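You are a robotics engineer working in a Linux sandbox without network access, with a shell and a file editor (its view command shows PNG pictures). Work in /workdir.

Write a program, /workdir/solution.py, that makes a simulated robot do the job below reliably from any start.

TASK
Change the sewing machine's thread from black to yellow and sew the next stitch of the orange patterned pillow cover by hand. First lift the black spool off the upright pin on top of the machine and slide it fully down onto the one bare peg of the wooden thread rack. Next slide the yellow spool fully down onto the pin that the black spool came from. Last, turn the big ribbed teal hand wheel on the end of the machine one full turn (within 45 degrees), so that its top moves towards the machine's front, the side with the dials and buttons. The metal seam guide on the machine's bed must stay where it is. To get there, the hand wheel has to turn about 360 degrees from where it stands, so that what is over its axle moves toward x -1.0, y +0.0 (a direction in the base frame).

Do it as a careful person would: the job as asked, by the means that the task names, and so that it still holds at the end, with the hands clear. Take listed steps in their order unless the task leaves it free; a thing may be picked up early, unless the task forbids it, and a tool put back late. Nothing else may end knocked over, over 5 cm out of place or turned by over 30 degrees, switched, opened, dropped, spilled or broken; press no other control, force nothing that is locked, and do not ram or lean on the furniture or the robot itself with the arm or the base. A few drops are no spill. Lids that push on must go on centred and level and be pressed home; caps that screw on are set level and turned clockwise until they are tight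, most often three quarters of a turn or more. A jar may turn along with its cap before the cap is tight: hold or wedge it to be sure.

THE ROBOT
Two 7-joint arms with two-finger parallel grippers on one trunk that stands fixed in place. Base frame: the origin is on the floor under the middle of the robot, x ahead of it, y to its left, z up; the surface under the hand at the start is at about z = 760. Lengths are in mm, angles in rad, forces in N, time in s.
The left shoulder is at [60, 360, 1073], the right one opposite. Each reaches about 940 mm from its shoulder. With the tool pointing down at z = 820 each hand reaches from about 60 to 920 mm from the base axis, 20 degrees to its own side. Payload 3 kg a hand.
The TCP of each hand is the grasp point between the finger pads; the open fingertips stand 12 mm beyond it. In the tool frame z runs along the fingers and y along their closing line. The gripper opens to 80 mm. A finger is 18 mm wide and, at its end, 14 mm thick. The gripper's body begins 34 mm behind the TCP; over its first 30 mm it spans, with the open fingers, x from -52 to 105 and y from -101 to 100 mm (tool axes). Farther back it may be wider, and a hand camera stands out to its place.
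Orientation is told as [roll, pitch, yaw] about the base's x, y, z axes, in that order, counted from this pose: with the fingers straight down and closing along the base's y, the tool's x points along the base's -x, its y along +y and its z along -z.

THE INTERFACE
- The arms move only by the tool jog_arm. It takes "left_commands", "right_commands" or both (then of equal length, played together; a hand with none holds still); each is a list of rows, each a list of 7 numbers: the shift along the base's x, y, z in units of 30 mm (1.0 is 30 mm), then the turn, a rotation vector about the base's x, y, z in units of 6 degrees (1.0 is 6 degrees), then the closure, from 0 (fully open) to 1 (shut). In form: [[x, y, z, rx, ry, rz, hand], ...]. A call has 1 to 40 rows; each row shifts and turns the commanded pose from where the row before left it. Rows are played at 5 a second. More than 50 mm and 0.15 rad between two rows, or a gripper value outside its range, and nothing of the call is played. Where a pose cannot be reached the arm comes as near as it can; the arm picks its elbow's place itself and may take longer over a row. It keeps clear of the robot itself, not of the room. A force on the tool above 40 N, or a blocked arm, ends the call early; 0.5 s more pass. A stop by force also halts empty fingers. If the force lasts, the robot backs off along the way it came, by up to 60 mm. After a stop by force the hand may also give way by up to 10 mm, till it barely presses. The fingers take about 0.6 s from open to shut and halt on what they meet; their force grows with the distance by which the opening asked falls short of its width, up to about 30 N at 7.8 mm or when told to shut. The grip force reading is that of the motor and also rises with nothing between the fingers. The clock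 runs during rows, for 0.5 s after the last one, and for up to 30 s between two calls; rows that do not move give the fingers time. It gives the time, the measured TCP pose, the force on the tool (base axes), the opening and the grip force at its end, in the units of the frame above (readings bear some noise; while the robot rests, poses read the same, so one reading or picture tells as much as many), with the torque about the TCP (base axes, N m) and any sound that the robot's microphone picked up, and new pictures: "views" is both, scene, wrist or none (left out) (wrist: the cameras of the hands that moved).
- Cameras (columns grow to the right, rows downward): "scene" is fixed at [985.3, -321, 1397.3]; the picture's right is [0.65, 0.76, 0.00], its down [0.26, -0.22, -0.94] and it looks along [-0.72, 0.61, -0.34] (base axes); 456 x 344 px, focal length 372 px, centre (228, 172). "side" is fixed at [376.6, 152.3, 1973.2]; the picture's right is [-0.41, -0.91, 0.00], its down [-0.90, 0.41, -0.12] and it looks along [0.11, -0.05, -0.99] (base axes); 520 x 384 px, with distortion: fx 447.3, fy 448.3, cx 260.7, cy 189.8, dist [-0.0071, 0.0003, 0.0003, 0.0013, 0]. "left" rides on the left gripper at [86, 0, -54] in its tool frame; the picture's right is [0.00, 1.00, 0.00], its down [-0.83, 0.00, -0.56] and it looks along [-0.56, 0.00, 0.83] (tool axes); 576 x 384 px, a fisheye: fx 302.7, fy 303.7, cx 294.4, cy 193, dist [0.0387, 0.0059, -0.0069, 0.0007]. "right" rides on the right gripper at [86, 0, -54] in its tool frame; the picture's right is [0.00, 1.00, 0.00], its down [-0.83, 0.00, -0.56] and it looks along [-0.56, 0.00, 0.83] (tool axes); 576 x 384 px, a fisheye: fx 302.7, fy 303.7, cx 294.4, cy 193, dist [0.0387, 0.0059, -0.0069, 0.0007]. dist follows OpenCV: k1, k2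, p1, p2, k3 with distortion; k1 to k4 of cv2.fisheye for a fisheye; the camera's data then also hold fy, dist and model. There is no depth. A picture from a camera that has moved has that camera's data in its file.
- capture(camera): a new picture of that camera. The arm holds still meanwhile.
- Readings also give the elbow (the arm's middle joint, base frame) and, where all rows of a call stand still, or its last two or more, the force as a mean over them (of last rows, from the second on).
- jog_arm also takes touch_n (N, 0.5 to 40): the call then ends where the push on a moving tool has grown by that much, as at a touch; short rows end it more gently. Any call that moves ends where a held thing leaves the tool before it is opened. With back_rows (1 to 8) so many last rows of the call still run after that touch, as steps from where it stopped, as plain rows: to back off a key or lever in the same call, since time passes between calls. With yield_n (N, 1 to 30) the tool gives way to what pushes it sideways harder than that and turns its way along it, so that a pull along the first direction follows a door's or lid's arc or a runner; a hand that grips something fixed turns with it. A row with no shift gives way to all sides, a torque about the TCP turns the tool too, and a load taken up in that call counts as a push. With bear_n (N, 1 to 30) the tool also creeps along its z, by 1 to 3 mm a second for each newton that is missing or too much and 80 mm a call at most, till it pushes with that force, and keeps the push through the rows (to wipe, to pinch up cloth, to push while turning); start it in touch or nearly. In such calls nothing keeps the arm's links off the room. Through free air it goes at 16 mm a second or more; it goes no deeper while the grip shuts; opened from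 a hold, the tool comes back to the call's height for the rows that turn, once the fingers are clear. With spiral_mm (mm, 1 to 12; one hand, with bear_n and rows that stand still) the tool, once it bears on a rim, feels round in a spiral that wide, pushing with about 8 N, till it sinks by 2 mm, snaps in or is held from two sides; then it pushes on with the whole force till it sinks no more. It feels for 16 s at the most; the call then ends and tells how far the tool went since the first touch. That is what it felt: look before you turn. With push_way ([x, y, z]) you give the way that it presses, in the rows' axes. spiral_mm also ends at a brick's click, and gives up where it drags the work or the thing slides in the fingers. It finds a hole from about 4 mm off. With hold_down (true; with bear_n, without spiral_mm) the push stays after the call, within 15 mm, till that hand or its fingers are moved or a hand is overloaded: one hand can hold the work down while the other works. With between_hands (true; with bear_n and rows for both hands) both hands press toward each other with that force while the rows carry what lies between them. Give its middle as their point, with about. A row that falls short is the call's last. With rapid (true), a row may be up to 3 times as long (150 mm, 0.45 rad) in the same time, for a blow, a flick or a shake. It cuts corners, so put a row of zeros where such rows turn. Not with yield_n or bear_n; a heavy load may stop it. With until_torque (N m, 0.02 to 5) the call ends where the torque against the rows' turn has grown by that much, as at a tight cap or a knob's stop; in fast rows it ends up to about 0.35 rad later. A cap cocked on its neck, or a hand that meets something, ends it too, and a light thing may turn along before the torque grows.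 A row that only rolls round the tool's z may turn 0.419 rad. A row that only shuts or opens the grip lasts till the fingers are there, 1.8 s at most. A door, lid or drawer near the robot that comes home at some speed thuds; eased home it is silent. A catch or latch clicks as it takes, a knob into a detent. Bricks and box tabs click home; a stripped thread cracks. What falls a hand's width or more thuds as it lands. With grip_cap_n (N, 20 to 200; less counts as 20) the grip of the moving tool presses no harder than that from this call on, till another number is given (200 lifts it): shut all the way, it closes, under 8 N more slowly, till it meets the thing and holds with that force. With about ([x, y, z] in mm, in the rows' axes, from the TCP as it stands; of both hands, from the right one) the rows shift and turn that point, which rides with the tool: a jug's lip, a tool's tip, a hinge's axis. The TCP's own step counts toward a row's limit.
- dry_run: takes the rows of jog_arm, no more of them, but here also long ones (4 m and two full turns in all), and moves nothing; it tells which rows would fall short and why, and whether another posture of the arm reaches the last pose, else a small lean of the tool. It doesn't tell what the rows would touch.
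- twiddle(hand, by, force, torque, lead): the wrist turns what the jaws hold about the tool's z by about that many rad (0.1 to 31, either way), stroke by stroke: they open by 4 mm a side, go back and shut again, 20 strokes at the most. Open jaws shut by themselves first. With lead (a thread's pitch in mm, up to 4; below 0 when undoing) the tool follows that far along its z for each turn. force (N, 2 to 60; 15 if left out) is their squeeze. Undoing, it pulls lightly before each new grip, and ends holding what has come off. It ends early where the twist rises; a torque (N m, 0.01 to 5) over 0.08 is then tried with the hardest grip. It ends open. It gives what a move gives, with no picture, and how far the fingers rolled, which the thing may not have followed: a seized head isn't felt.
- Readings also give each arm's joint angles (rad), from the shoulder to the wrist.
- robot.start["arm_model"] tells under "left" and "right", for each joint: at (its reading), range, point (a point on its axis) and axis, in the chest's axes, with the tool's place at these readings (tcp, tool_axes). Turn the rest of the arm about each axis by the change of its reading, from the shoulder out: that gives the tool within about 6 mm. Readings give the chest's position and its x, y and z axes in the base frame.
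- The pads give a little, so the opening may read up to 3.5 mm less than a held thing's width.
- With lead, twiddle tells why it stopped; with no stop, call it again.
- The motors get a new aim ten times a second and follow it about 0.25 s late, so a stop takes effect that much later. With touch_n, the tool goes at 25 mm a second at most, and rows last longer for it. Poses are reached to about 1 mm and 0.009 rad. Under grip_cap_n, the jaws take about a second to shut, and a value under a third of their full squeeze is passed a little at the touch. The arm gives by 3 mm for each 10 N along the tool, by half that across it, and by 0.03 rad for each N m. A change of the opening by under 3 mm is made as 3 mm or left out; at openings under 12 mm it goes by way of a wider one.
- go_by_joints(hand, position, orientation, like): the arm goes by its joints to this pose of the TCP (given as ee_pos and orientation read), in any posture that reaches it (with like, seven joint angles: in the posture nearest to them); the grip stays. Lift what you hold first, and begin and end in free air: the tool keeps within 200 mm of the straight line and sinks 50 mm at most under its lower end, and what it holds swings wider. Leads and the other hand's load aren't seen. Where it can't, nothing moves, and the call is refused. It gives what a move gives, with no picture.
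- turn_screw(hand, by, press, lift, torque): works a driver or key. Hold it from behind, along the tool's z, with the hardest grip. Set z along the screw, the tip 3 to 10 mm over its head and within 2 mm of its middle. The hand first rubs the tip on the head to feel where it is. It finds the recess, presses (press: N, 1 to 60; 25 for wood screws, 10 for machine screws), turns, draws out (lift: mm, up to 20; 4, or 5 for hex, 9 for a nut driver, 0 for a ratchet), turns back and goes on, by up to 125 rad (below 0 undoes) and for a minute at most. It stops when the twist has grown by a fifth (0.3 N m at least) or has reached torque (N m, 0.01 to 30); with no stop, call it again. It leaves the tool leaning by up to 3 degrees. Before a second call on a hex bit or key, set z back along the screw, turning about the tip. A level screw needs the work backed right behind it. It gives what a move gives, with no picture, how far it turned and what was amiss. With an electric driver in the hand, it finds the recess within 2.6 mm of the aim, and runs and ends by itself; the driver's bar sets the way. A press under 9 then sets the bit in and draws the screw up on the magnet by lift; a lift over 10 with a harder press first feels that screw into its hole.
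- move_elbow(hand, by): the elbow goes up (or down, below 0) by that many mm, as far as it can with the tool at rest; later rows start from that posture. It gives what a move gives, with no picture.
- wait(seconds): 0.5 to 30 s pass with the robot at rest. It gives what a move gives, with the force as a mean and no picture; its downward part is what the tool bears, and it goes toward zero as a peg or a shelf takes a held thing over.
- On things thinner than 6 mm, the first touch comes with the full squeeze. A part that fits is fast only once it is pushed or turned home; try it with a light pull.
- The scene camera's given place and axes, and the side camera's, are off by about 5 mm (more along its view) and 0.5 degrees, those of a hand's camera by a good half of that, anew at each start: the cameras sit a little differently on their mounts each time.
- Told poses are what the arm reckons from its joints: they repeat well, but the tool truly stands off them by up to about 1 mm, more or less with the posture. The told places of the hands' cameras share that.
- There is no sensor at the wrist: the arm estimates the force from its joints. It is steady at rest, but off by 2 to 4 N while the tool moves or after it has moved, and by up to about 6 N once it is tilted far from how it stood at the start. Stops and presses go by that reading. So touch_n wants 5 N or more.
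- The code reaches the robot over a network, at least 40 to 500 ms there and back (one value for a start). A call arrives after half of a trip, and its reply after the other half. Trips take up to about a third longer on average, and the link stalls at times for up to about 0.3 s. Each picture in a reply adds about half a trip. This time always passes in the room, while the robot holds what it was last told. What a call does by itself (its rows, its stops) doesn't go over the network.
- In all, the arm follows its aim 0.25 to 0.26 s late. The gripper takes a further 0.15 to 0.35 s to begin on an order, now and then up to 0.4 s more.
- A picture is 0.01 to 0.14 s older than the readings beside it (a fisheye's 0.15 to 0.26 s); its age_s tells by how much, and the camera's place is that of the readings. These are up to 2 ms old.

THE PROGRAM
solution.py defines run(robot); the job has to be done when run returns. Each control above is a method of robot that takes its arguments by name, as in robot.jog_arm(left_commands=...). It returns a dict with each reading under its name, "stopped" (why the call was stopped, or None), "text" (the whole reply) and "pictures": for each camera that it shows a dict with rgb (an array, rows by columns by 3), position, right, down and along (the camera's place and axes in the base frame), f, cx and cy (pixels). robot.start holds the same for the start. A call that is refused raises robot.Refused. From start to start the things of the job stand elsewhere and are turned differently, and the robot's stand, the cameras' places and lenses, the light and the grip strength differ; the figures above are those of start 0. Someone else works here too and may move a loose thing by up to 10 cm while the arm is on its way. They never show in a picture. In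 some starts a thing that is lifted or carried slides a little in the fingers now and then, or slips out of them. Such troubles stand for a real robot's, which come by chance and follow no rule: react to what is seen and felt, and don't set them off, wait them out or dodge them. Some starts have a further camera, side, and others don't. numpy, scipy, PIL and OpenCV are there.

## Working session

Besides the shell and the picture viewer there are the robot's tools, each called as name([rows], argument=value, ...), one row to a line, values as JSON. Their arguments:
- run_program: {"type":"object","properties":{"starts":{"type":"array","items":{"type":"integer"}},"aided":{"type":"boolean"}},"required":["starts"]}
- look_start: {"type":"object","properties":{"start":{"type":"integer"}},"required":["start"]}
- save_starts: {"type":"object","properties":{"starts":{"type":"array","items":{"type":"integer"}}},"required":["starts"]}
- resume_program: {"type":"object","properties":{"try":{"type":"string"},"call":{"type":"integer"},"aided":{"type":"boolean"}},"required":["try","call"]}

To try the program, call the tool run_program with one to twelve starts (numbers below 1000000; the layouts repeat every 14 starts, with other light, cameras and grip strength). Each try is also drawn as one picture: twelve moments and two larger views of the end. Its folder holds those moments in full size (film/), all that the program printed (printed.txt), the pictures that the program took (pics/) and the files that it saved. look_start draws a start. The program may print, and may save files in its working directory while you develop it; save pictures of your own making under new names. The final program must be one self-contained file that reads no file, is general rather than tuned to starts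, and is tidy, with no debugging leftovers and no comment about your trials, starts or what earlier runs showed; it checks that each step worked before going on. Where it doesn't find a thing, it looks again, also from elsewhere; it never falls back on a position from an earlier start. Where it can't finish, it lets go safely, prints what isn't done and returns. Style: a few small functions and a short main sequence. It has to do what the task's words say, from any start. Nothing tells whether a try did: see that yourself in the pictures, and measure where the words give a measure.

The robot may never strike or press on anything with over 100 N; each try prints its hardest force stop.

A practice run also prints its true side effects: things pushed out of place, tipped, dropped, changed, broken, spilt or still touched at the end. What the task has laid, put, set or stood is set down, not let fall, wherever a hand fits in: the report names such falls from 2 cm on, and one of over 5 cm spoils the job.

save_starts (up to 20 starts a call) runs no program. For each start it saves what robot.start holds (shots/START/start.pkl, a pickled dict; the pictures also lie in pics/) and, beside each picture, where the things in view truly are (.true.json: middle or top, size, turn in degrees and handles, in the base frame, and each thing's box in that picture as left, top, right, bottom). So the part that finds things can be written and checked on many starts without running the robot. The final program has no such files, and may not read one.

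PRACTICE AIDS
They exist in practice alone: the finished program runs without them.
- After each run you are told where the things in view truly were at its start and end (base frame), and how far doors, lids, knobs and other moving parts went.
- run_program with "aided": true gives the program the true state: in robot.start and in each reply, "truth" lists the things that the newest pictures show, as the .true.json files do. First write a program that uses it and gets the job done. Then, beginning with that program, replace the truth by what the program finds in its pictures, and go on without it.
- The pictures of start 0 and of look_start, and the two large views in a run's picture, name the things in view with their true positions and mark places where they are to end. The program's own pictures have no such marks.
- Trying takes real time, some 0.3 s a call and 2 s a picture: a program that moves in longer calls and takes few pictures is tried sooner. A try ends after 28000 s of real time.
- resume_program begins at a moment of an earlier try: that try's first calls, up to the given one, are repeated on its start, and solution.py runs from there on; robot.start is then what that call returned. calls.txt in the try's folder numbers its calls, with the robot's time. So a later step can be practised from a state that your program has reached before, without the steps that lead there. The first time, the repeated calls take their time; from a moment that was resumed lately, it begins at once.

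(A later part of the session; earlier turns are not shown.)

```bash
cd /workdir; sed -n 1,420p main.py
```

```text
"""Change a sewing machine's thread from black to yellow, then turn its hand wheel once.

Lengths are in mm and angles in degrees. A tool pose is (x, y, z, roll, pitch, yaw) in the base frame.
A spool's pose is its centre followed by the vector from there to its upper end.
"""
from contextlib import suppress
from itertools import chain, islice, product

import cv2
import numpy as np
from scipy import ndimage
from scipy.optimize import least_squares
from scipy.spatial.transform import Rotation

X, Y, Z = np.eye(3)
DOWN = np.diag([-1.0, 1.0, -1.0])
CAMERA_PLACE, CAMERA_WAY = np.array([86.0, 0, -54]), np.array([-0.56, 0, 0.83])

SPOOL_HALF, FLANGE_RADIUS, BORE_RADIUS = 28.0, 10.4, 3.3
THREAD_HALF, THREAD_RADIUS = 22.25, 9.48
RACK_BOARD, RACK_HEIGHT = 14.0, 70.0
RACK_SITES = np.array([(48 * row, 52 * place, 0) for row in (-0.5, 0.5) for place in range(-2, 3)])

# The machine's shape, from the foot of its pin: x toward its back, y toward its needle end.
MACHINE_HEIGHT, BED_HEIGHT = 294.0, 80.0
MACHINE_BOXES = [((-122, -122, -294), (44, 267, -214)), ((-63, -126, -294), (44, 271, 0)),
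                 ((-86, -96, -170), (-63, 256, -16)), ((-54, -151, -88), (26, -122, -10)),
                 ((-28, 20, 0), (28, 170, 14)), ((-40, -105, 0), (-20, -58, 22))]
HANDLE = np.array([(22, y, 6) for y in range(45, 146, 5)] + [(x, y, 6) for x in (-15, -5, 5) for y in (31, 155)])
BESIDE_HANDLE = np.array([(x, y, 3) for x in (-2, 42) for y in range(55, 136, 20)] + [(-20, -40, 0), (0, 200, 0)])
KNOBS = np.array([(-14, -131, -15), (-71, -62, -46), (-71, 223, -46)])
WHEEL_CENTRE, WHEEL_RADIUS, WHEEL_RIM, WHEEL_FACE = np.array([-14.0, -132, -48]), 34.5, 8.0, 12.0

GRIP_HEIGHT, RELEASE = 38.0, 29.0


class Trouble(Exception):
    """A step did not work and may be tried again."""


class Hopeless(Exception):
    """The job cannot be finished."""


# ---------------------------------------------------------------- geometry

def length(v):
    return np.linalg.norm(v, axis=-1)


def unit(v):
    return v / length(v)[..., None]


def wrap(degrees):
    return (degrees + 180) % 360 - 180


def heading(degrees):
    return Rotation.from_euler("z", degrees, degrees=True).as_matrix()


def tool_axes(angles):
    return Rotation.from_euler("xyz", angles, degrees=True).as_matrix() @ DOWN


def raised(pose, by):
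    return pose + np.r_[by * Z, 0, 0, 0]


def standing_on(point):
    return np.r_[point + SPOOL_HALF * Z, SPOOL_HALF * Z]


def foot(pose):
    return pose[:3] - pose[3:]


def upright(pose):
    return pose[5] > 0.95 * SPOOL_HALF


def plane(centre, half, step):
    s = np.arange(-half, half + step / 2, step)
    return centre + s[:, None, None] * X + s[None, :, None] * Y


def block(low, high, radius):
    """Balls (x, y, z, radius) that fill a box."""
    sides = [np.linspace(a + radius, b - radius, 2 + int((b - a - 2 * radius) / (10 + radius)))
             for a, b in zip(low, high)]
    return np.array([(*point, radius) for point in product(*sides)])


def facing(centre, axis, eye):
    """Unit vectors across a cylinder toward the eye and sideways, and the eye's offsets along and from its axis."""
    along = np.sum((eye - centre) * axis, axis=-1)
    across = eye - centre - along[..., None] * axis + 1e-6
    return unit(across), np.cross(axis, unit(across)), along, length(across)


# ---------------------------------------------------------------- pictures

class View:
    """A hand camera's picture; mount corrects the camera's told pose by three shifts and three turns."""

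    def __init__(self, picture, mount):
        self.picture, self.rgb = picture, picture["rgb"].astype(np.float32)
        self.white = float(np.percentile(self.rgb.max(-1), 85))
        self.set_mount(mount)

    def set_mount(self, mount):
        u, _, v = np.linalg.svd([self.picture[k] for k in ("right", "down", "along")])
        self.eye = self.picture["position"] + mount[:3] @ u @ v
        self.axes = Rotation.from_rotvec(mount[3:], degrees=True).as_matrix() @ u @ v

    def pixels(self, points):
        lens, q = self.picture, (points - self.eye) @ self.axes.T
        r = length(q[..., :2]) + 1e-9
        angle = np.arctan2(r, q[..., 2])
        scale = angle * np.polyval([*lens["dist"][::-1], 1], np.minimum(angle, 1.4) ** 2) / r
        return q[..., :2] * scale[..., None] * [lens["f"], lens["fy"]] + [lens["cx"], lens["cy"]]

    def shows(self, uv, margin):
        return np.all((uv >= margin) & (uv < np.array(self.rgb.shape[1::-1]) - margin), axis=-1)

    def colours(self, points):
        """The colours seen at a two-dimensional array of points; plain grey outside the picture."""
        return cv2.remap(self.rgb, self.pixels(points).astype(np.float32), None, cv2.INTER_LINEAR,
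                         borderValue=[0.45 * self.white] * 3)


def black(rgb, white):
    brown = np.maximum((rgb[..., 0] - rgb[..., 2]) / white - 0.03, 0)
    return np.clip(1.5 - 4 * rgb.max(-1) / white - 10 * brown, 0, 1)


def yellow(rgb, white):
    r, g, b = np.moveaxis(rgb, -1, 0)
    return np.clip(4 * (np.minimum(r, 1.2 * g) - b) / (rgb.max(-1) + 0.04 * white) - 1.7, 0, 1)


def teal(rgb):
    return (np.minimum(rgb[..., 1], rgb[..., 2]) - rgb[..., 0]) / (rgb.max(-1) + 15)


def blue(rgb, _):
    return rgb[..., 2]


def bore_centre(view, guess):
    """The centre of the dark bore in the level spool end near guess."""
    for _ in range(3):
        grid = plane(guess, 8, 0.25)
        grey, r = view.colours(grid).mean(-1), length(grid - guess)
        light, dark = np.median(grey[(r > 5) & (r < 8)]), grey[r < 4].min()
        weight = np.clip(2 * (light - grey) / max(light - dark, 1) - 0.5, 1e-6, 1) * (r < 6)
        guess = np.tensordot(weight, grid, 2) / weight.sum()
    return guess


def spool_tops(view, centre, half):
    """The tops of upright spools about level with centre: dark bores in pale rings."""
    grid = plane(centre, half, 1.0)
    pale = cv2.GaussianBlur(view.colours(grid).min(-1), (0, 0), 1.0)
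    ring = np.array([np.roll(pale, (round(7 * np.cos(a)), round(7 * np.sin(a))), (0, 1))
                     for a in np.radians(range(0, 360, 30))])
    score = (ring.min(0) - pale) / (ring.max(0) + 30) * view.shows(view.pixels(grid), 12)
    peaks = grid[(score == ndimage.maximum_filter(score, 15)) & (score > 0.17)]
    return np.array([bore_centre(view, peak) for peak in peaks]).reshape(-1, 3)


def likeness(view, colour, poses, alone=0.7):
    """How much each pose looks like a spool: thread colour in the middle, none on the flanges or, if alone, beside."""
    centres, axes = poses[:, :3], unit(poses[:, 3:])
    front, side, _, _ = facing(centres, axes, view.eye)
    spots = np.array([(s, 8, t) for s in (-17, -6, 6, 17) for t in (-5, 5)] + [(-25.5, 10, 0), (25.5, 10, 0)]
                     + [(s, 0, t) for s in (-15, 0, 15) for t in (-14, 14)], float)
    points = centres[:, None] + spots @ np.stack([axes, front, side], axis=1)
    seen = np.concatenate([colour(view.colours(part), view.white)
                           for part in np.array_split(points, len(points) // 30000 + 1)])
    return seen[:, :8].mean(1) - 0.35 * seen[:, 8:10].sum(1) - alone * seen[:, 10:].mean(1)


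def side_edges(centre, axis, radius, heights, eye):
    """A cylinder's two outline edges, as rows of (point, tangent, way to the dark side)."""
    front, side, _, distance = facing(centre, axis, eye)
    cos = min(radius / distance, 0.99)
    outward = [cos * front + sign * np.sqrt(1 - cos ** 2) * side for sign in (-1, 1)]
    return np.array([(centre + h * axis + radius * out, axis, -out)
                     for out in outward for h in heights]).reshape(-1, 3, 3)


def round_edges(centre, axis, radius, angles, eye, dark=None):
    """A circle's edge at these angles from the eye's side; dark inside unless another way is given."""
    front, side, _, _ = facing(centre, axis, eye)
    out = np.outer(np.cos(np.radians(angles)), front) + np.outer(np.sin(np.radians(angles)), side)
    return np.stack([centre + radius * out, np.cross(axis, out), -out if dark is None else 0 * out + dark], axis=1)


def spool_edges(pose, eye, before):
    """The edges of a spool's thread and bore. Which of them show is judged from the pose before."""
    centre, axis = pose[:3], unit(pose[3:])
    _, _, along, distance = facing(before[:3], unit(before[3:]), eye)
    heights, edges = np.linspace(1.5 - THREAD_HALF, THREAD_HALF - 1.5, 18), []
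    for end in (-1, 1):
        beyond = end * along - THREAD_HALF
        heights = heights[end * heights < THREAD_HALF - 1 - 4 * max(beyond, 0) / distance]
        radius = FLANGE_RADIUS if beyond > 0 else THREAD_RADIUS
        edges.append(round_edges(centre + end * THREAD_HALF * axis, axis, radius, range(-64, 65, 8), eye, -end * axis))
        if end * along - SPOOL_HALF > 0.15 * distance:
            edges.append(round_edges(centre + end * SPOOL_HALF * axis, axis, BORE_RADIUS, range(0, 360, 30), eye))
    return np.concatenate(edges + [side_edges(centre, axis, THREAD_RADIUS, heights, eye)])


def find_edges(view, image, edges, reach):
    """For each model edge: its normal in the picture, the dark-to-light step near it, and that step's weight."""
    uv = view.pixels(edges[:, 0])
    tangent = unit(view.pixels(edges[:, 0] + 0.1 * edges[:, 1]) - uv + 1e-9)
    normal = tangent[:, ::-1] * [1, -1]
    normal *= -np.sign(np.sum(normal * (view.pixels(edges[:, 0] + 0.1 * edges[:, 2]) - uv), axis=1))[:, None]
    steps = np.arange(-reach - 3, reach + 3.01, 0.25)
    lines = uv[:, None] + steps[:, None] * normal[:, None]
    profile = np.mean([cv2.remap(image, np.float32(lines + s * tangent[:, None]), None, cv2.INTER_LINEAR,
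                                 borderMode=cv2.BORDER_REPLICATE) for s in (-1, 0, 1)], axis=0)
    slope = 4 * ndimage.gaussian_filter1d(profile, 3, axis=1, order=1, mode="nearest")
    best = 12 + np.argmax((slope * np.exp(-0.3 * (steps / reach) ** 2))[:, 12:-12], axis=1)
    before, peak, after = (slope[np.arange(len(best)), best + k] for k in (-1, 0, 1))
    offset = steps[best] + np.clip((after - before) / np.maximum(2 * (2 * peak - before - after), 1e-3), -1, 1) / 4
    weight = np.clip(peak / (0.04 * np.abs(profile).max(1) + 2) - 0.3, 0, 1) * (np.abs(offset) < reach)
    return normal, uv + offset[:, None] * normal, weight * view.shows(uv, 3)


def fit_edges(views, model, start, spread, stages):
    """Fit model(x, eye, x before) to the edges that each (shade, reach) stage finds; spread is the doubt in start.

    Returns x and the share of the model's edges that were found."""
    x = start

    def misses(x_new):
        return np.concatenate([np.sum((v.pixels(model(x_new, v.eye, x)[:, 0]) - uv) * normal, axis=1)
                               for v, (normal, uv, _) in zip(views, found)])

    def costs(change):
        return np.r_[reach / 5 * np.arcsinh(5 / reach * weights * misses(start + change * spread)), change]

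    for shade, reach in stages:
        found = [find_edges(v, np.float32(shade(v.rgb, v.white)), model(x, v.eye, x), reach) for v in views]
        weights = np.concatenate([weight for _, _, weight in found])
        fitted = start + spread * least_squares(costs, (x - start) / spread, max_nfev=12).x
        x, support = fitted, np.mean(weights * (np.abs(misses(fitted)) < 0.9))
    return x, support


def fit_spool(views, colour, guess, tilt=0.3):
    """A spool's pose near guess, and how well the pictures bear it out (0 to 1); tilt is the doubt in its axis."""
    def rough(rgb, white):
        return 100 - 100 * colour(rgb, white)

    spread = np.array([10, 10, 10, tilt, tilt, tilt])
    if abs(guess[5]) < 1:
        spread[3:5] = 10
    pose, support = fit_edges(views, spool_edges, guess, spread, [(rough, 8), (rough, 4), (blue, 2.5), (blue, 1.5)])
    pose = np.r_[pose[:3], SPOOL_HALF * unit(pose[3:])]
    looks = np.mean([likeness(v, colour, pose[None], 0)[0] for v in views])
    trace("fit_spool", pose, support, looks, views=views, edges=lambda eye: spool_edges(pose, eye, pose))  # DBG
    return pose, support * np.clip(2 * looks, 0, 1)


def rack_lattice(tops):
    """The centre and heading of the rack's lattice that covers most of these tops, or None."""
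    best, most = None, 0
    for a, b in np.argwhere(np.abs(length(tops[:, None] - tops) - 104) < 9):
        step = tops[b] - tops[a]
        sites = RACK_SITES @ heading(np.degrees(np.arctan2(-step[0], step[1]))).T
        for anchor in sites[[0, 1, 2, 5, 6, 7]]:
            gaps = length((tops[a] + sites - anchor)[:, None] - tops)
            count = np.sum((1 - gaps.min(1) / 100) * (gaps.min(1) < 12))
            if count > most and step[1] >= 0:
                best, most = gaps, count
    if most < 6:
        return None
    taken = best.min(1) < 12
    if not (taken[[0, 5]].any() and taken[[4, 9]].any()):
        return None
    model, seen = RACK_SITES[taken], tops[best.argmin(1)[taken]]
    yaw = np.angle(np.vdot((model - model.mean(0)) @ [1, 1j, 0], seen @ [1, 1j, 0]), deg=True)
    return seen.mean(0) - heading(yaw) @ model.mean(0), yaw


def machine_heading(view, pin, yaws):
    """The machine's turn about the vertical, from its teal handle and knobs, and how well these match (0 to 1)."""
    def teal_share(points):
        return np.clip(teal(view.colours(pin + points @ heading(yaws).transpose(0, 2, 1))) / 0.3, 0, 1).mean(1)

    score = 0.75 * teal_share(HANDLE) + 0.25 * teal_share(KNOBS) - teal_share(BESIDE_HANDLE)
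    off = wrap(yaws - yaws[score.argmax()])
    weight = np.clip(score - 0.7 * score.max(), 1e-9, None) * (np.abs(off) < 8)
    trace("heading", yaws[score.argmax()], score.max())  # DBG
    return yaws[score.argmax()] + np.average(off, weights=weight), score.max()


# ---------------------------------------------------------------- what is known of the room

class Spool:
    def __init__(self, name, colour):
        self.name, self.colour, self.pose = name, colour, None


class Post:
    """The machine's pin or the rack's bare peg; yaw is the tool's heading that suits it."""

    def __init__(self, height, radius):
        self.height, self.radius, self.seat, self.yaw, self.doubt = height, radius, None, 0.0, 20.0

    def bears(self, pose):
        off = foot(pose) - self.seat
        return upright(pose) and length(off[:2]) < 3.5 and abs(off[2]) < 2.5


class Room:
    def __init__(self):
        self.table, self.rack, self.bare_site = 760.0, None, None
        self.pin, self.peg = Post(48.0, 2.37), Post(42.0, 2.23)
        self.black, self.yellow = Spool("black spool", black), Spool("yellow spool", yellow)

    def sites(self):
        return self.rack + RACK_SITES @ heading(self.peg.yaw).T

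    def see_rack(self, view, half):
        """Update the rack's place from a picture. Returns whether it was seen."""
        centre = np.r_[[500, 100] if self.rack is None else self.rack[:2], self.table + RACK_HEIGHT]
        found = rack_lattice(spool_tops(view, centre, half))
        trace("see_rack", found)  # DBG
        if found is None:
            return False
        self.rack, self.peg.yaw = found[0], self.peg.yaw + wrap(2 * (found[1] - self.peg.yaw)) / 2
        if self.bare_site is not None:
            self.peg.seat = self.sites()[self.bare_site] - 2 * SPOOL_HALF * Z
        return True

    def taken_sites(self, view):
        """At which of the rack's sites the picture shows a spool's top."""
        return length(self.sites()[:, None] - spool_tops(view, self.rack, 150)).min(1, initial=99) < 2.5

    def boxes(self):
        """The square obstacles, as (origin, axes, low corner, high corner)."""
        yield self.table * Z, np.eye(3), (-2000, -2000, -500), (2000, 2000, 0)
        if self.pin.seat is not None:
            yield from ((self.pin.seat, heading(self.pin.yaw), low, high) for low, high in MACHINE_BOXES)
        if self.rack is not None:
            yield self.rack, heading(self.peg.yaw), (-50, -130, -RACK_HEIGHT), (50, 130, RACK_BOARD - RACK_HEIGHT)

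    def pillars(self):
        """The round upright obstacles, as (top, radius)."""
        yield from ((post.seat + post.height * Z, 3.5) for post in (self.pin, self.peg) if post.seat is not None)
        if self.rack is not None:
            yield from ((site, FLANGE_RADIUS) for k, site in enumerate(self.sites()) if k != self.bare_site)
        for spool in (self.black, self.yellow):
            if spool.pose is not None and upright(spool.pose):
                yield spool.pose[:3] + SPOOL_HALF * Z, FLANGE_RADIUS

    def distance(self, points):
        """How far points are from the nearest obstacle; below zero inside one."""
        def signed(beyond):
            return length(np.maximum(beyond, 0)) + np.minimum(beyond.max(-1), 0)

        nearest = np.inf
        for origin, axes, low, high in self.boxes():
            local = (points - origin) @ axes
            nearest = np.minimum(nearest, signed(np.maximum(low - local, local - high)))
        for top, radius in self.pillars():
            local = points - top
            nearest = np.minimum(nearest, signed(np.stack([length(local[..., :2]) - radius, local[..., 2]], axis=-1)))
        return nearest

    def in_sight(self, eye, points):
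        way = unit(eye - points)
        return np.all([self.distance(points + way * min(d, length(eye - points).min())) > 0
                       for d in range(40, 500, 20)], axis=0)

    def resting_places(self):
        """The heights at which a spool's centre can rest, each with the ways its axis can point there."""
        lying = SPOOL_HALF * heading(np.arange(0, 180, 15)) @ X
        return [(self.table + floor + rise, rise, ends) for floor in (0, RACK_BOARD, BED_HEIGHT, MACHINE_HEIGHT)
                for rise, ends in ((FLANGE_RADIUS, lying), (SPOOL_HALF, SPOOL_HALF * Z[None]))]


def spool_guesses(view, room, colour, centre, half):
    """(likeness, pose) pairs within half of centre where the picture may show a spool, the likeliest first."""
    guesses = []
    for height, rise, ends in room.resting_places():
        grid = plane(np.r_[centre[:2], height], half, 3.0)
        seen = colour(view.colours(grid), view.white).astype(np.float32)
        blob = cv2.GaussianBlur(seen, (0, 0), 2.0) - cv2.GaussianBlur(seen, (0, 0), 9.0)
        peaks = grid[(blob == ndimage.maximum_filter(blob, 7)) & (blob > 0.15)]
        if len(peaks) and room.pin.seat is not None:
            peaks = peaks[(np.abs(room.distance(peaks - rise * Z)) < 6) & room.in_sight(view.eye, peaks)]
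        for peak in peaks:
            poses = np.array([np.r_[point, end] for point in plane(peak, 15, 3.0).reshape(-1, 3) for end in ends])
            scores = likeness(view, colour, poses)
            if scores.max() > 0.45 and room.distance(poses[scores.argmax(), :3]) > -4:
                guesses.append((scores.max(), poses[scores.argmax()]))
    guesses.sort(key=lambda guess: -guess[0])
    trace("guesses", [(round(float(s), 2), p.round().astype(int).tolist()) for s, p in guesses[:4]])  # DBG
    return guesses


# ---------------------------------------------------------------- the arms

HAND_BALLS = np.concatenate([
    block((-27, -103, -100), (27, 103, -34), 8), block((-55, -21, -80), (-25, 21, -39), 8),
    block((68, -25, -85), (109, 25, -38), 8),
    [(0, 0, z, 54) for z in (-130, -170, -210, -250)], [(-45, y, -125, 28) for y in (-45, 45)]])
FINGER_BALLS = np.concatenate([block((-9, 0, -8), (9, 14, 12), 0), block((-11, 4, -34), (11, 27, -14), 0)])


class Hand:
    """One arm. aim is the commanded pose; hold is the pose in the tool frame of the spool that it holds."""
```

```bash
cd /workdir; sed -n 420,780p main.py
```

```text
    def __init__(self, robot, side, room):
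        self.robot, self.side, self.room, self.reply = robot, side, room, robot.start
        self.sign = 1 if side == "left" else -1
        self.shoulder = np.array([60.0, 360 * self.sign, 1073])
        self.aim, self.aim_axes = np.r_[self.place, np.degrees(self.reading("orientation"))], self.axes
        self.opening, self.spool, self.hold, self.mount, self.bumps = 80.0, None, None, np.zeros(6), 0

    def reading(self, name):
        return np.array(self.reply[f"{self.side}_{name}"])

    @property
    def place(self):
        return self.reading("ee_pos")

    @property
    def axes(self):
        return tool_axes(np.degrees(self.reading("orientation")))

    def held_pose(self):
        return np.r_[self.place + self.axes @ self.hold[:3], self.axes @ self.hold[3:]]

    def take_hold(self, pose):
        self.hold = np.r_[(pose[:3] - self.place) @ self.axes, pose[3:] @ self.axes]

    def between(self, goals, step, turn=7.5):
        """The poses on straight ways from the aim through the goals."""
        poses = [self.aim]
        for goal in goals:
            change = goal - poses[-1]
            count = int(np.ceil(max(length(change[:3]) / step, np.abs(change[3:]).sum() / turn)))
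            poses += list(np.linspace(poses[-1], goal, count + 1)[1:])
        return np.array(poses)

    def rows(self, poses):
        axes = np.concatenate([self.aim_axes[None], tool_axes(poses[1:, 3:])])
        turns = Rotation.from_matrix(axes[1:] @ axes[:-1].transpose(0, 2, 1)).as_rotvec(degrees=True)
        closure = np.full(len(turns), 1 - self.opening / 80)
        return {f"{self.side}_commands": np.c_[np.diff(poses[:, :3], axis=0) / 30, turns / 6, closure].tolist()}

    def move(self, *goals, step=35.0, rest=1, look=False, touch=None):
        """Go straight through the goals and rest for some rows. With touch, a push of that force ends the move."""
        poses = self.between(goals, step)
        poses = np.concatenate([poses, [poses[-1]] * (4 if look else rest)])
        for first in range(0, len(poses) - 1, 40):
            part = poses[first:first + 41]
            options = {"touch_n": touch} if touch else {}
            if look and first + 41 >= len(poses):
                options["views"] = "wrist"
            self.reply = self.robot.jog_arm(**self.rows(part), **options)
            trace_move(self, part[-1])  # DBG
            self.aim, self.aim_axes = part[-1], tool_axes(part[-1, 3:])
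            short = self.reply["stopped"] or self.astray()
            if short:
                gaps = length(part[:, :3] - self.place) + 100 * np.abs(tool_axes(part[:, 3:]) - self.axes).max((1, 2))
                self.aim, self.aim_axes = np.r_[self.place, part[gaps.argmin(), 3:]], self.axes
            if self.hold is not None and (self.reading("grip_width") < 12 or "left the tool" in self.reply["text"]):
                self.hold = None
                raise Trouble("the spool is not in the fingers")
            if self.reply["stopped"] and touch:
                return None
            if short:
                self.bumps += 1
                raise (Trouble if self.bumps < 5 else Hopeless)(f"the {self.side} arm did not get to its goal")
        return self.view() if look else None

    def astray(self):
        return length(self.place - self.aim[:3]) > 15 or np.abs(self.axes - self.aim_axes).max() > 0.1

    def view(self):
        return View(self.reply["pictures"][self.side], self.mount)

    def grip(self, opening):
        self.opening = opening
        if opening > 0:
            self.hold = None
        self.move(rest=3)

    def clearance(self, poses, opening=None):
        """The arm's distance from the obstacles at each pose, as it is or empty with that opening.

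        Minus infinity stands for a pose out of its reach."""
        held = [] if self.hold is None or opening is not None else [
            (*(self.hold[:3] + s * self.hold[3:]), FLANGE_RADIUS) for s in (-0.63, 0, 0.63)]
        balls = np.array([*FINGER_BALLS, *FINGER_BALLS * [1, -1, 1, 1], *HAND_BALLS, *held])
        spread = np.repeat([0.5, -0.5, 0], [len(FINGER_BALLS)] * 2 + [len(HAND_BALLS) + len(held)])[:, None] * Y
        points = balls[:, :3] + np.multiply.outer(self.reading("grip_width") if opening is None else opening, spread)
        axes = tool_axes(poses[:, 3:])
        hand = self.room.distance(poses[:, None, :3] + points @ axes.transpose(0, 2, 1)) - balls[:, 3]
        flange = poses[:, :3] - 210 * axes[:, :, 2]
        wrist = flange + 88 * facing(flange, axes[:, :, 2], self.shoulder)[0]
        span, way = length(wrist - self.shoulder)[:, None], unit(wrist - self.shoulder)
        along = np.clip((span ** 2 + 327 ** 2 - 393 ** 2) / (2 * span), -327, 327)
        elbow = self.shoulder + along * way + np.sqrt(327 ** 2 - along ** 2) * unit(Z - way[:, 2:] * way)
        forearm = self.room.distance(np.linspace(wrist, elbow, 8, axis=1)) - 68
        twist = self.sign * (poses[:, 5] - np.degrees(np.arctan2(way[:, 1], way[:, 0])))
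        bent = facing(flange, axes[:, :, 2], elbow)[3] > 135  # With the tool in line with the forearm, the wrist flips.
        in_reach = bent & (span[:, 0] > 215) & (span[:, 0] < 712) & (twist > -200) & (twist < 108)
        return np.where(in_reach, np.minimum(hand.min(1), forearm.min(1)), -np.inf)

    def reaches(self, *goals):
        poses = self.between(goals, 150.0, 30.0)
        return len(poses) < 2 or "every row is in reach" in self.robot.dry_run(**self.rows(poses[:41]))["text"]

    def way_to(self, goal, below=0.0):
        """The lowest way to the goal that keeps off the obstacles, or None.

        The arm must be able to follow it, and to go on down by below."""
        start, top = self.aim, max(self.aim[2], goal[2])
        ends = (start, goal) if start[2] == top else (goal, start)
        ways = [[raised(via, top - via[2]), goal] for via in np.linspace(*ends, 6)]
        for height in np.arange(top + 40, max(top + 41, 1330), 60):
            over_start, over_goal = raised(start, height - start[2]), raised(goal, height - goal[2])
            ways.append([over_start, over_goal, goal])
            ways.append([over_start, np.r_[over_goal[:3], start[3:]], over_goal, goal])
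        for wanted, way in product((18 if self.hold is None else 28, 8), ways):
            poses = self.between(way, 15.0)
            gaps = self.clearance(poses)
            needed = np.minimum(*(np.clip(gaps[k] + 0.15 * length(poses[:, :3] - poses[k, :3]), -30, wanted)
                                  for k in (0, -1)))
            clear = np.all((gaps >= needed - 1) | (np.isinf(gaps) & np.isinf(gaps[0])))
            if clear and self.reaches(*way, raised(goal, -below / 2), raised(goal, -below)):
                return way
        return None

    def travel(self, *choices, look=False, below=0.0):
        """Go to the first of these poses to which there is a clear way, and make up for any drift."""
        failed = []
        for goal in choices:
            if len(failed) < 12 and all(length(goal - other) > 25 for other in failed):
                way = self.way_to(goal, below)
                if way is not None:
                    self.move(*way)
                    self.aim = np.r_[self.place, goal[3:]]
                    return self.move(goal, look=look)
                failed.append(goal)
        raise Trouble(f"the {self.side} arm has no clear way")

    def viewpoints(self, target, distance, attitudes, sideways=0.0):
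        """Poses, the nearest first, from which the camera has a clear sight of the target, also from a step aside."""
        poses = np.array([np.r_[target - tool_axes(angles) @ (CAMERA_PLACE + (distance + more) * CAMERA_WAY), angles]
                          for more in (0, 40, 90, 150, 230) for angles in attitudes])
        aside = np.pad(sideways * tool_axes(poses[:, 3:])[:, :, 1], ((0, 0), (0, 3)))
        clear = np.minimum(self.clearance(poses + aside), self.clearance(poses - aside)) > 14
        return [pose for pose in poses[clear]
                if self.room.in_sight(pose[:3] + tool_axes(pose[3:]) @ CAMERA_PLACE, target)]

    def look_aside(self, by):
        """Pictures from a step to either side; the hand then returns for a third."""
        here, aside = self.aim, np.r_[by * self.aim_axes[:, 1], 0, 0, 0]
        return [self.move(pose, look=True) for pose in (here - aside, here + aside, here)]

    def overviews(self, near):
        """Pictures from high viewpoints all over the table, beginning with those that look toward near."""
        poses = [np.array([x, y, 1240.0, 0, pitch, 0])
                 for x, pitch in ((330, 10), (500, 0), (680, 25)) for y in (-430, -140, 150, 440, 700)]
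        for pose in sorted(poses, key=lambda pose: length(pose[:2] + [110, 0] - near[:2])):
            if self.sign * pose[1] > -200 and self.clearance(pose[None])[0] > 10 and self.way_to(pose):
                yield self.travel(pose, look=True)

    def park(self):
        self.travel(np.array([300.0, 600 * self.sign, 1250, 0, 0, 0]))

    def unwind(self):
        """If shoulder or wrist have wound up, bring the arm back to a posture like its first, high over the table."""
        first = self.robot.start[f"{self.side}_joint angles"]
        if np.abs(self.reading("joint angles") - first)[[0, 2, 4]].max() > 2:
            self.park()
            with suppress(self.robot.Refused):
                self.reply = self.robot.go_by_joints(hand=self.side, position=self.aim[:3].tolist(),
                                                     orientation=[0, 0, 0], like=list(first))


# ---------------------------------------------------------------- finding things

def find_machine(hand):
    room = hand.room
    for view in chain([hand.view()], hand.overviews(np.array([640, 250]))):
        for _, pose in spool_guesses(view, room, black, view.eye + 200 * X, 400):
            yaw, match = machine_heading(view, foot(pose), np.arange(-180, 180, 0.25))
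            if upright(pose) and pose[2] > room.table + MACHINE_HEIGHT and match > 0.55:
                room.pin.seat, room.pin.yaw, room.black.pose = foot(pose), yaw, pose
                return
    raise Hopeless("the machine with the black spool was not found")


def find_rack(hand):
    room = hand.room
    for view in hand.overviews(np.array([400, 100]) if room.rack is None else room.rack):
        if room.see_rack(view, 480):
            return
    raise Hopeless("the rack was not found")


def adjust_mount(views, sites):
    """The camera's mounting error that makes its views of the rack's bores agree, or None if they don't."""
    seen = []
    for view in views:
        tops = spool_tops(view, sites.mean(0), 150)
        gaps = length(sites[:, None] - tops)
        taken = np.flatnonzero(gaps.min(1, initial=99) < 18)
        if len(taken) < 5:
            return None
        seen.append((taken, view.pixels(tops[gaps.argmin(1)[taken]])))

    def misses(x):
        for view in views:
            view.set_mount(x[:6])
        points = sites + x[6:].reshape(-1, 3)
        return np.concatenate([(v.pixels(points[k]) - uv).ravel() for v, (k, uv) in zip(views, seen)]
                              + [x[:3] / 40, x[3:6] / 4, x[6:] / 500])

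    fit = least_squares(misses, np.zeros(6 + sites.size), loss="soft_l1", f_scale=0.3)
    trace("mount", fit.x[:6], np.percentile(np.abs(fit.fun), [50, 90, 100]), [len(k) for k, _ in seen])  # DBG
    height = np.median(sites[:, 2] + fit.x[8::3])
    return (fit.x[:6], height) if np.percentile(np.abs(fit.fun), 90) < 0.5 else None


def survey_rack(hand):
    """From several views of the rack, measure how the hand's camera sits on its mount and find the bare peg."""
    room = hand.room
    for _ in range(3):
        find_rack(hand)
        views = []
        for distance, pitch, yaw in ((280, 0, 0), (200, 0, 50), (190, 25, 0), (200, 0, -55), (220, 15, -110)):
            attitudes = [(0, pitch, hand.sign * (yaw - less)) for less in (0, 20)]
            views.append(hand.travel(*hand.viewpoints(room.rack, distance, attitudes), look=True))
        found = adjust_mount(views, room.sites())
        if found is None:
            continue
        hand.mount, room.table = found[0], found[1] - RACK_HEIGHT
        for view in views:
            view.set_mount(hand.mount)
        room.see_rack(views[0], 170)
        bare = np.flatnonzero(sum(room.taken_sites(view) for view in views) < 2)
        trace("taken", sum(room.taken_sites(view) for view in views))  # DBG
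        if len(bare) == 1:
            room.bare_site, room.peg.seat = bare[0], room.sites()[bare[0]] - 2 * SPOOL_HALF * Z
            return
    raise Hopeless("the rack's bare peg was not found")


def inspect(hand, spool, guess, turn):
    """Look closely, with the hand turned so, at where a spool may be. Returns its pose, or None if it isn't there."""
    room = hand.room
    attitudes = [(0, pitch, room.pin.yaw + turn + yaw) for pitch in (0, 25, -20) for yaw in (0, -45, 45, -90, 90)]
    try:
        hand.travel(*hand.viewpoints(guess[:3], 165, attitudes, 35))
    except Trouble:
        return None
    views = hand.look_aside(35)
    room.see_rack(views[-1], 170)
    for start in [pose for _, pose in spool_guesses(views[-1], room, spool.colour, guess, 60)[:2]] + [guess]:
        sight = np.r_[unit(start[:3] - views[-1].eye), 0, 0, 0]
        starts = start + np.outer(sorted(range(-40, 21, 2), key=abs), sight)
        scores = sum(likeness(view, spool.colour, starts) for view in views)
        pose, support = fit_spool(views, spool.colour, starts[np.argmax(scores > scores.max() - 0.1)])
        if support > 0.55 and room.distance(pose[:3]) > -4:
            if upright(pose) or upright(-pose):
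                pose[3:] = SPOOL_HALF * Z
                refine_machine(room.pin, views[-1], foot(pose))
            pose[2] = max(pose[2], room.table + FLANGE_RADIUS)
            return pose
    return None


def refine_machine(pin, view, point):
    """Refine the machine's place from the foot of a spool, if that stands on its pin."""
    if length(point - pin.seat) < pin.doubt:
        yaw, match = machine_heading(view, point, pin.yaw + np.arange(-10, 10, 0.25))
        pin.seat, pin.yaw, pin.doubt = point, yaw if match > 0.4 else pin.yaw, 3.0


def find_spool(hand, spool, near):
    """Measure where the spool is: where it was last, else after each overview at the likeliest place so far."""
    def tries(pose):
        return sum(length(pose[:3] - other[:3]) < 25 for other in tried)

    guesses, tried, overviews = [] if spool.pose is None else [(0.7, spool.pose)], [], hand.overviews(near)
    spool.pose = None
    for _ in range(20):
        score, guess = max([(0, None)] + [(s - 0.25 * tries(pose), pose) for s, pose in guesses], key=lambda g: g[0])
        if score > 0.45:
            spool.pose = inspect(hand, spool, guess, (0, -70, 70)[tries(guess)])
            if spool.pose is not None:
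                return
            tried.append(guess)
        for view in islice(overviews, 1):
            guesses += spool_guesses(view, hand.room, spool.colour, view.eye + 150 * X, 480)
    raise Hopeless(f"the {spool.name} was not found")


def swung_holds(hand, view):
    """The poses, at any angle between the finger pads, that look most like the held spool."""
    upper, holds = np.degrees(np.arctan2(hand.hold[3], -hand.hold[5])), []
    for tilt, along, across in product(np.radians(upper + np.arange(-84, 85, 6)), range(-38, 20, 2), range(-12, 13, 3)):
        axis = np.array([np.sin(tilt), 0, -np.cos(tilt)])
        holds.append((along * axis + across * np.cross(axis, Y), SPOOL_HALF * axis))
    poses = (np.array(holds) @ hand.axes.T).reshape(-1, 6) + np.r_[hand.place, 0, 0, 0]
    scores = likeness(view, hand.spool.colour, poses)
    for _ in range(8):
        best = poses[scores.argmax()]
        scores[length(poses - best) < 7] = -1
        yield best


def measure_hold(hand, view):
    """Measure how the spool sits in the fingers: most likely as before, else slid down, least likely swung."""
    def best_fit(guesses, tilt):
        return max((fit_spool([view], hand.spool.colour, guess, tilt) for guess in guesses), key=lambda fit: fit[1])

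    pose, support = best_fit([hand.held_pose()], 0.3)
    if support < 0.85:
        slid = best_fit([raised(hand.held_pose(), -by) for by in range(-6, 34, 3)], 0.3)
        pose, support = slid if slid[1] > support + 0.05 else (pose, support)
    if support < 0.55:
        swung = best_fit(swung_holds(hand, view), 3)
        pose, support = swung if swung[1] > support + 0.25 else (pose, support)
    if support < 0.3:
        raise Trouble("the spool's seat in the fingers could not be made out")
    hand.take_hold(pose)
    trace("HOLD", hand.hold, support)  # DBG


def measure_post(post, views):
    def edges(x, eye, _):
        return side_edges(np.r_[x[:2], post.seat[2]], Z, x[2], np.linspace(8, post.height - 8, 14), eye)

    x, support = fit_edges(views, edges, np.r_[post.seat[:2], post.radius], np.array([10, 10, 1]),
                           [(blue, reach) for reach in (6, 4, 2.5, 1.5)])
    trace("post", x - np.r_[post.seat[:2], 0], support, views=views, edges=lambda eye: edges(x, eye, x))  # DBG
    if support > 0.5:
        post.seat = np.r_[x[:2], post.seat[2]]


# ---------------------------------------------------------------- handling spools

def carrying_pose(hand, point, yaw):
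    """The tool pose that has the held spool upright with its foot at point."""
    axis = DOWN @ hand.hold[3:]
    angles = np.r_[np.degrees([np.arctan2(axis[1], max(axis[2], 14)), -np.arctan2(axis[0], axis[2])]), yaw]
    return np.r_[point - tool_axes(angles) @ foot(hand.hold), angles]


def upright_grasps(pose, facing_yaw):
    """Rows of (tool pose, opening, cost) for taking an upright spool from above."""
    point = foot(pose) + GRIP_HEIGHT * Z
    return np.array([(*point, 0, lean, facing_yaw + yaw, opening, abs(yaw) / 20 + abs(lean) / 2 - opening / 6)
                     for yaw, lean, opening in product(range(-180, 181, 15), (0, -5, -10, -20, -30, 10), (44, 31))])


def lying_grasp(pose, flip, skew=0, along=-16, lean=-20, back=7):
    """A tool pose for taking a lying spool; as preset, across one end and leaning so that it can then be stood up."""
    bearing = np.degrees(np.arctan2(pose[4], pose[3])) + flip
    angles = (0, lean, wrap(bearing + skew + 60) - 60)
    return np.r_[pose[:3] + along * heading(bearing) @ X - back * tool_axes(angles)[:, 2], angles]


def lying_grasps(pose):
    """Rows of (tool pose, opening, cost) for taking a lying spool."""
    grasps, seats = [], [*product((0, -12, 12, -25, 25), (-16, -8, 0, 8, 16), (10, 23)),
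```

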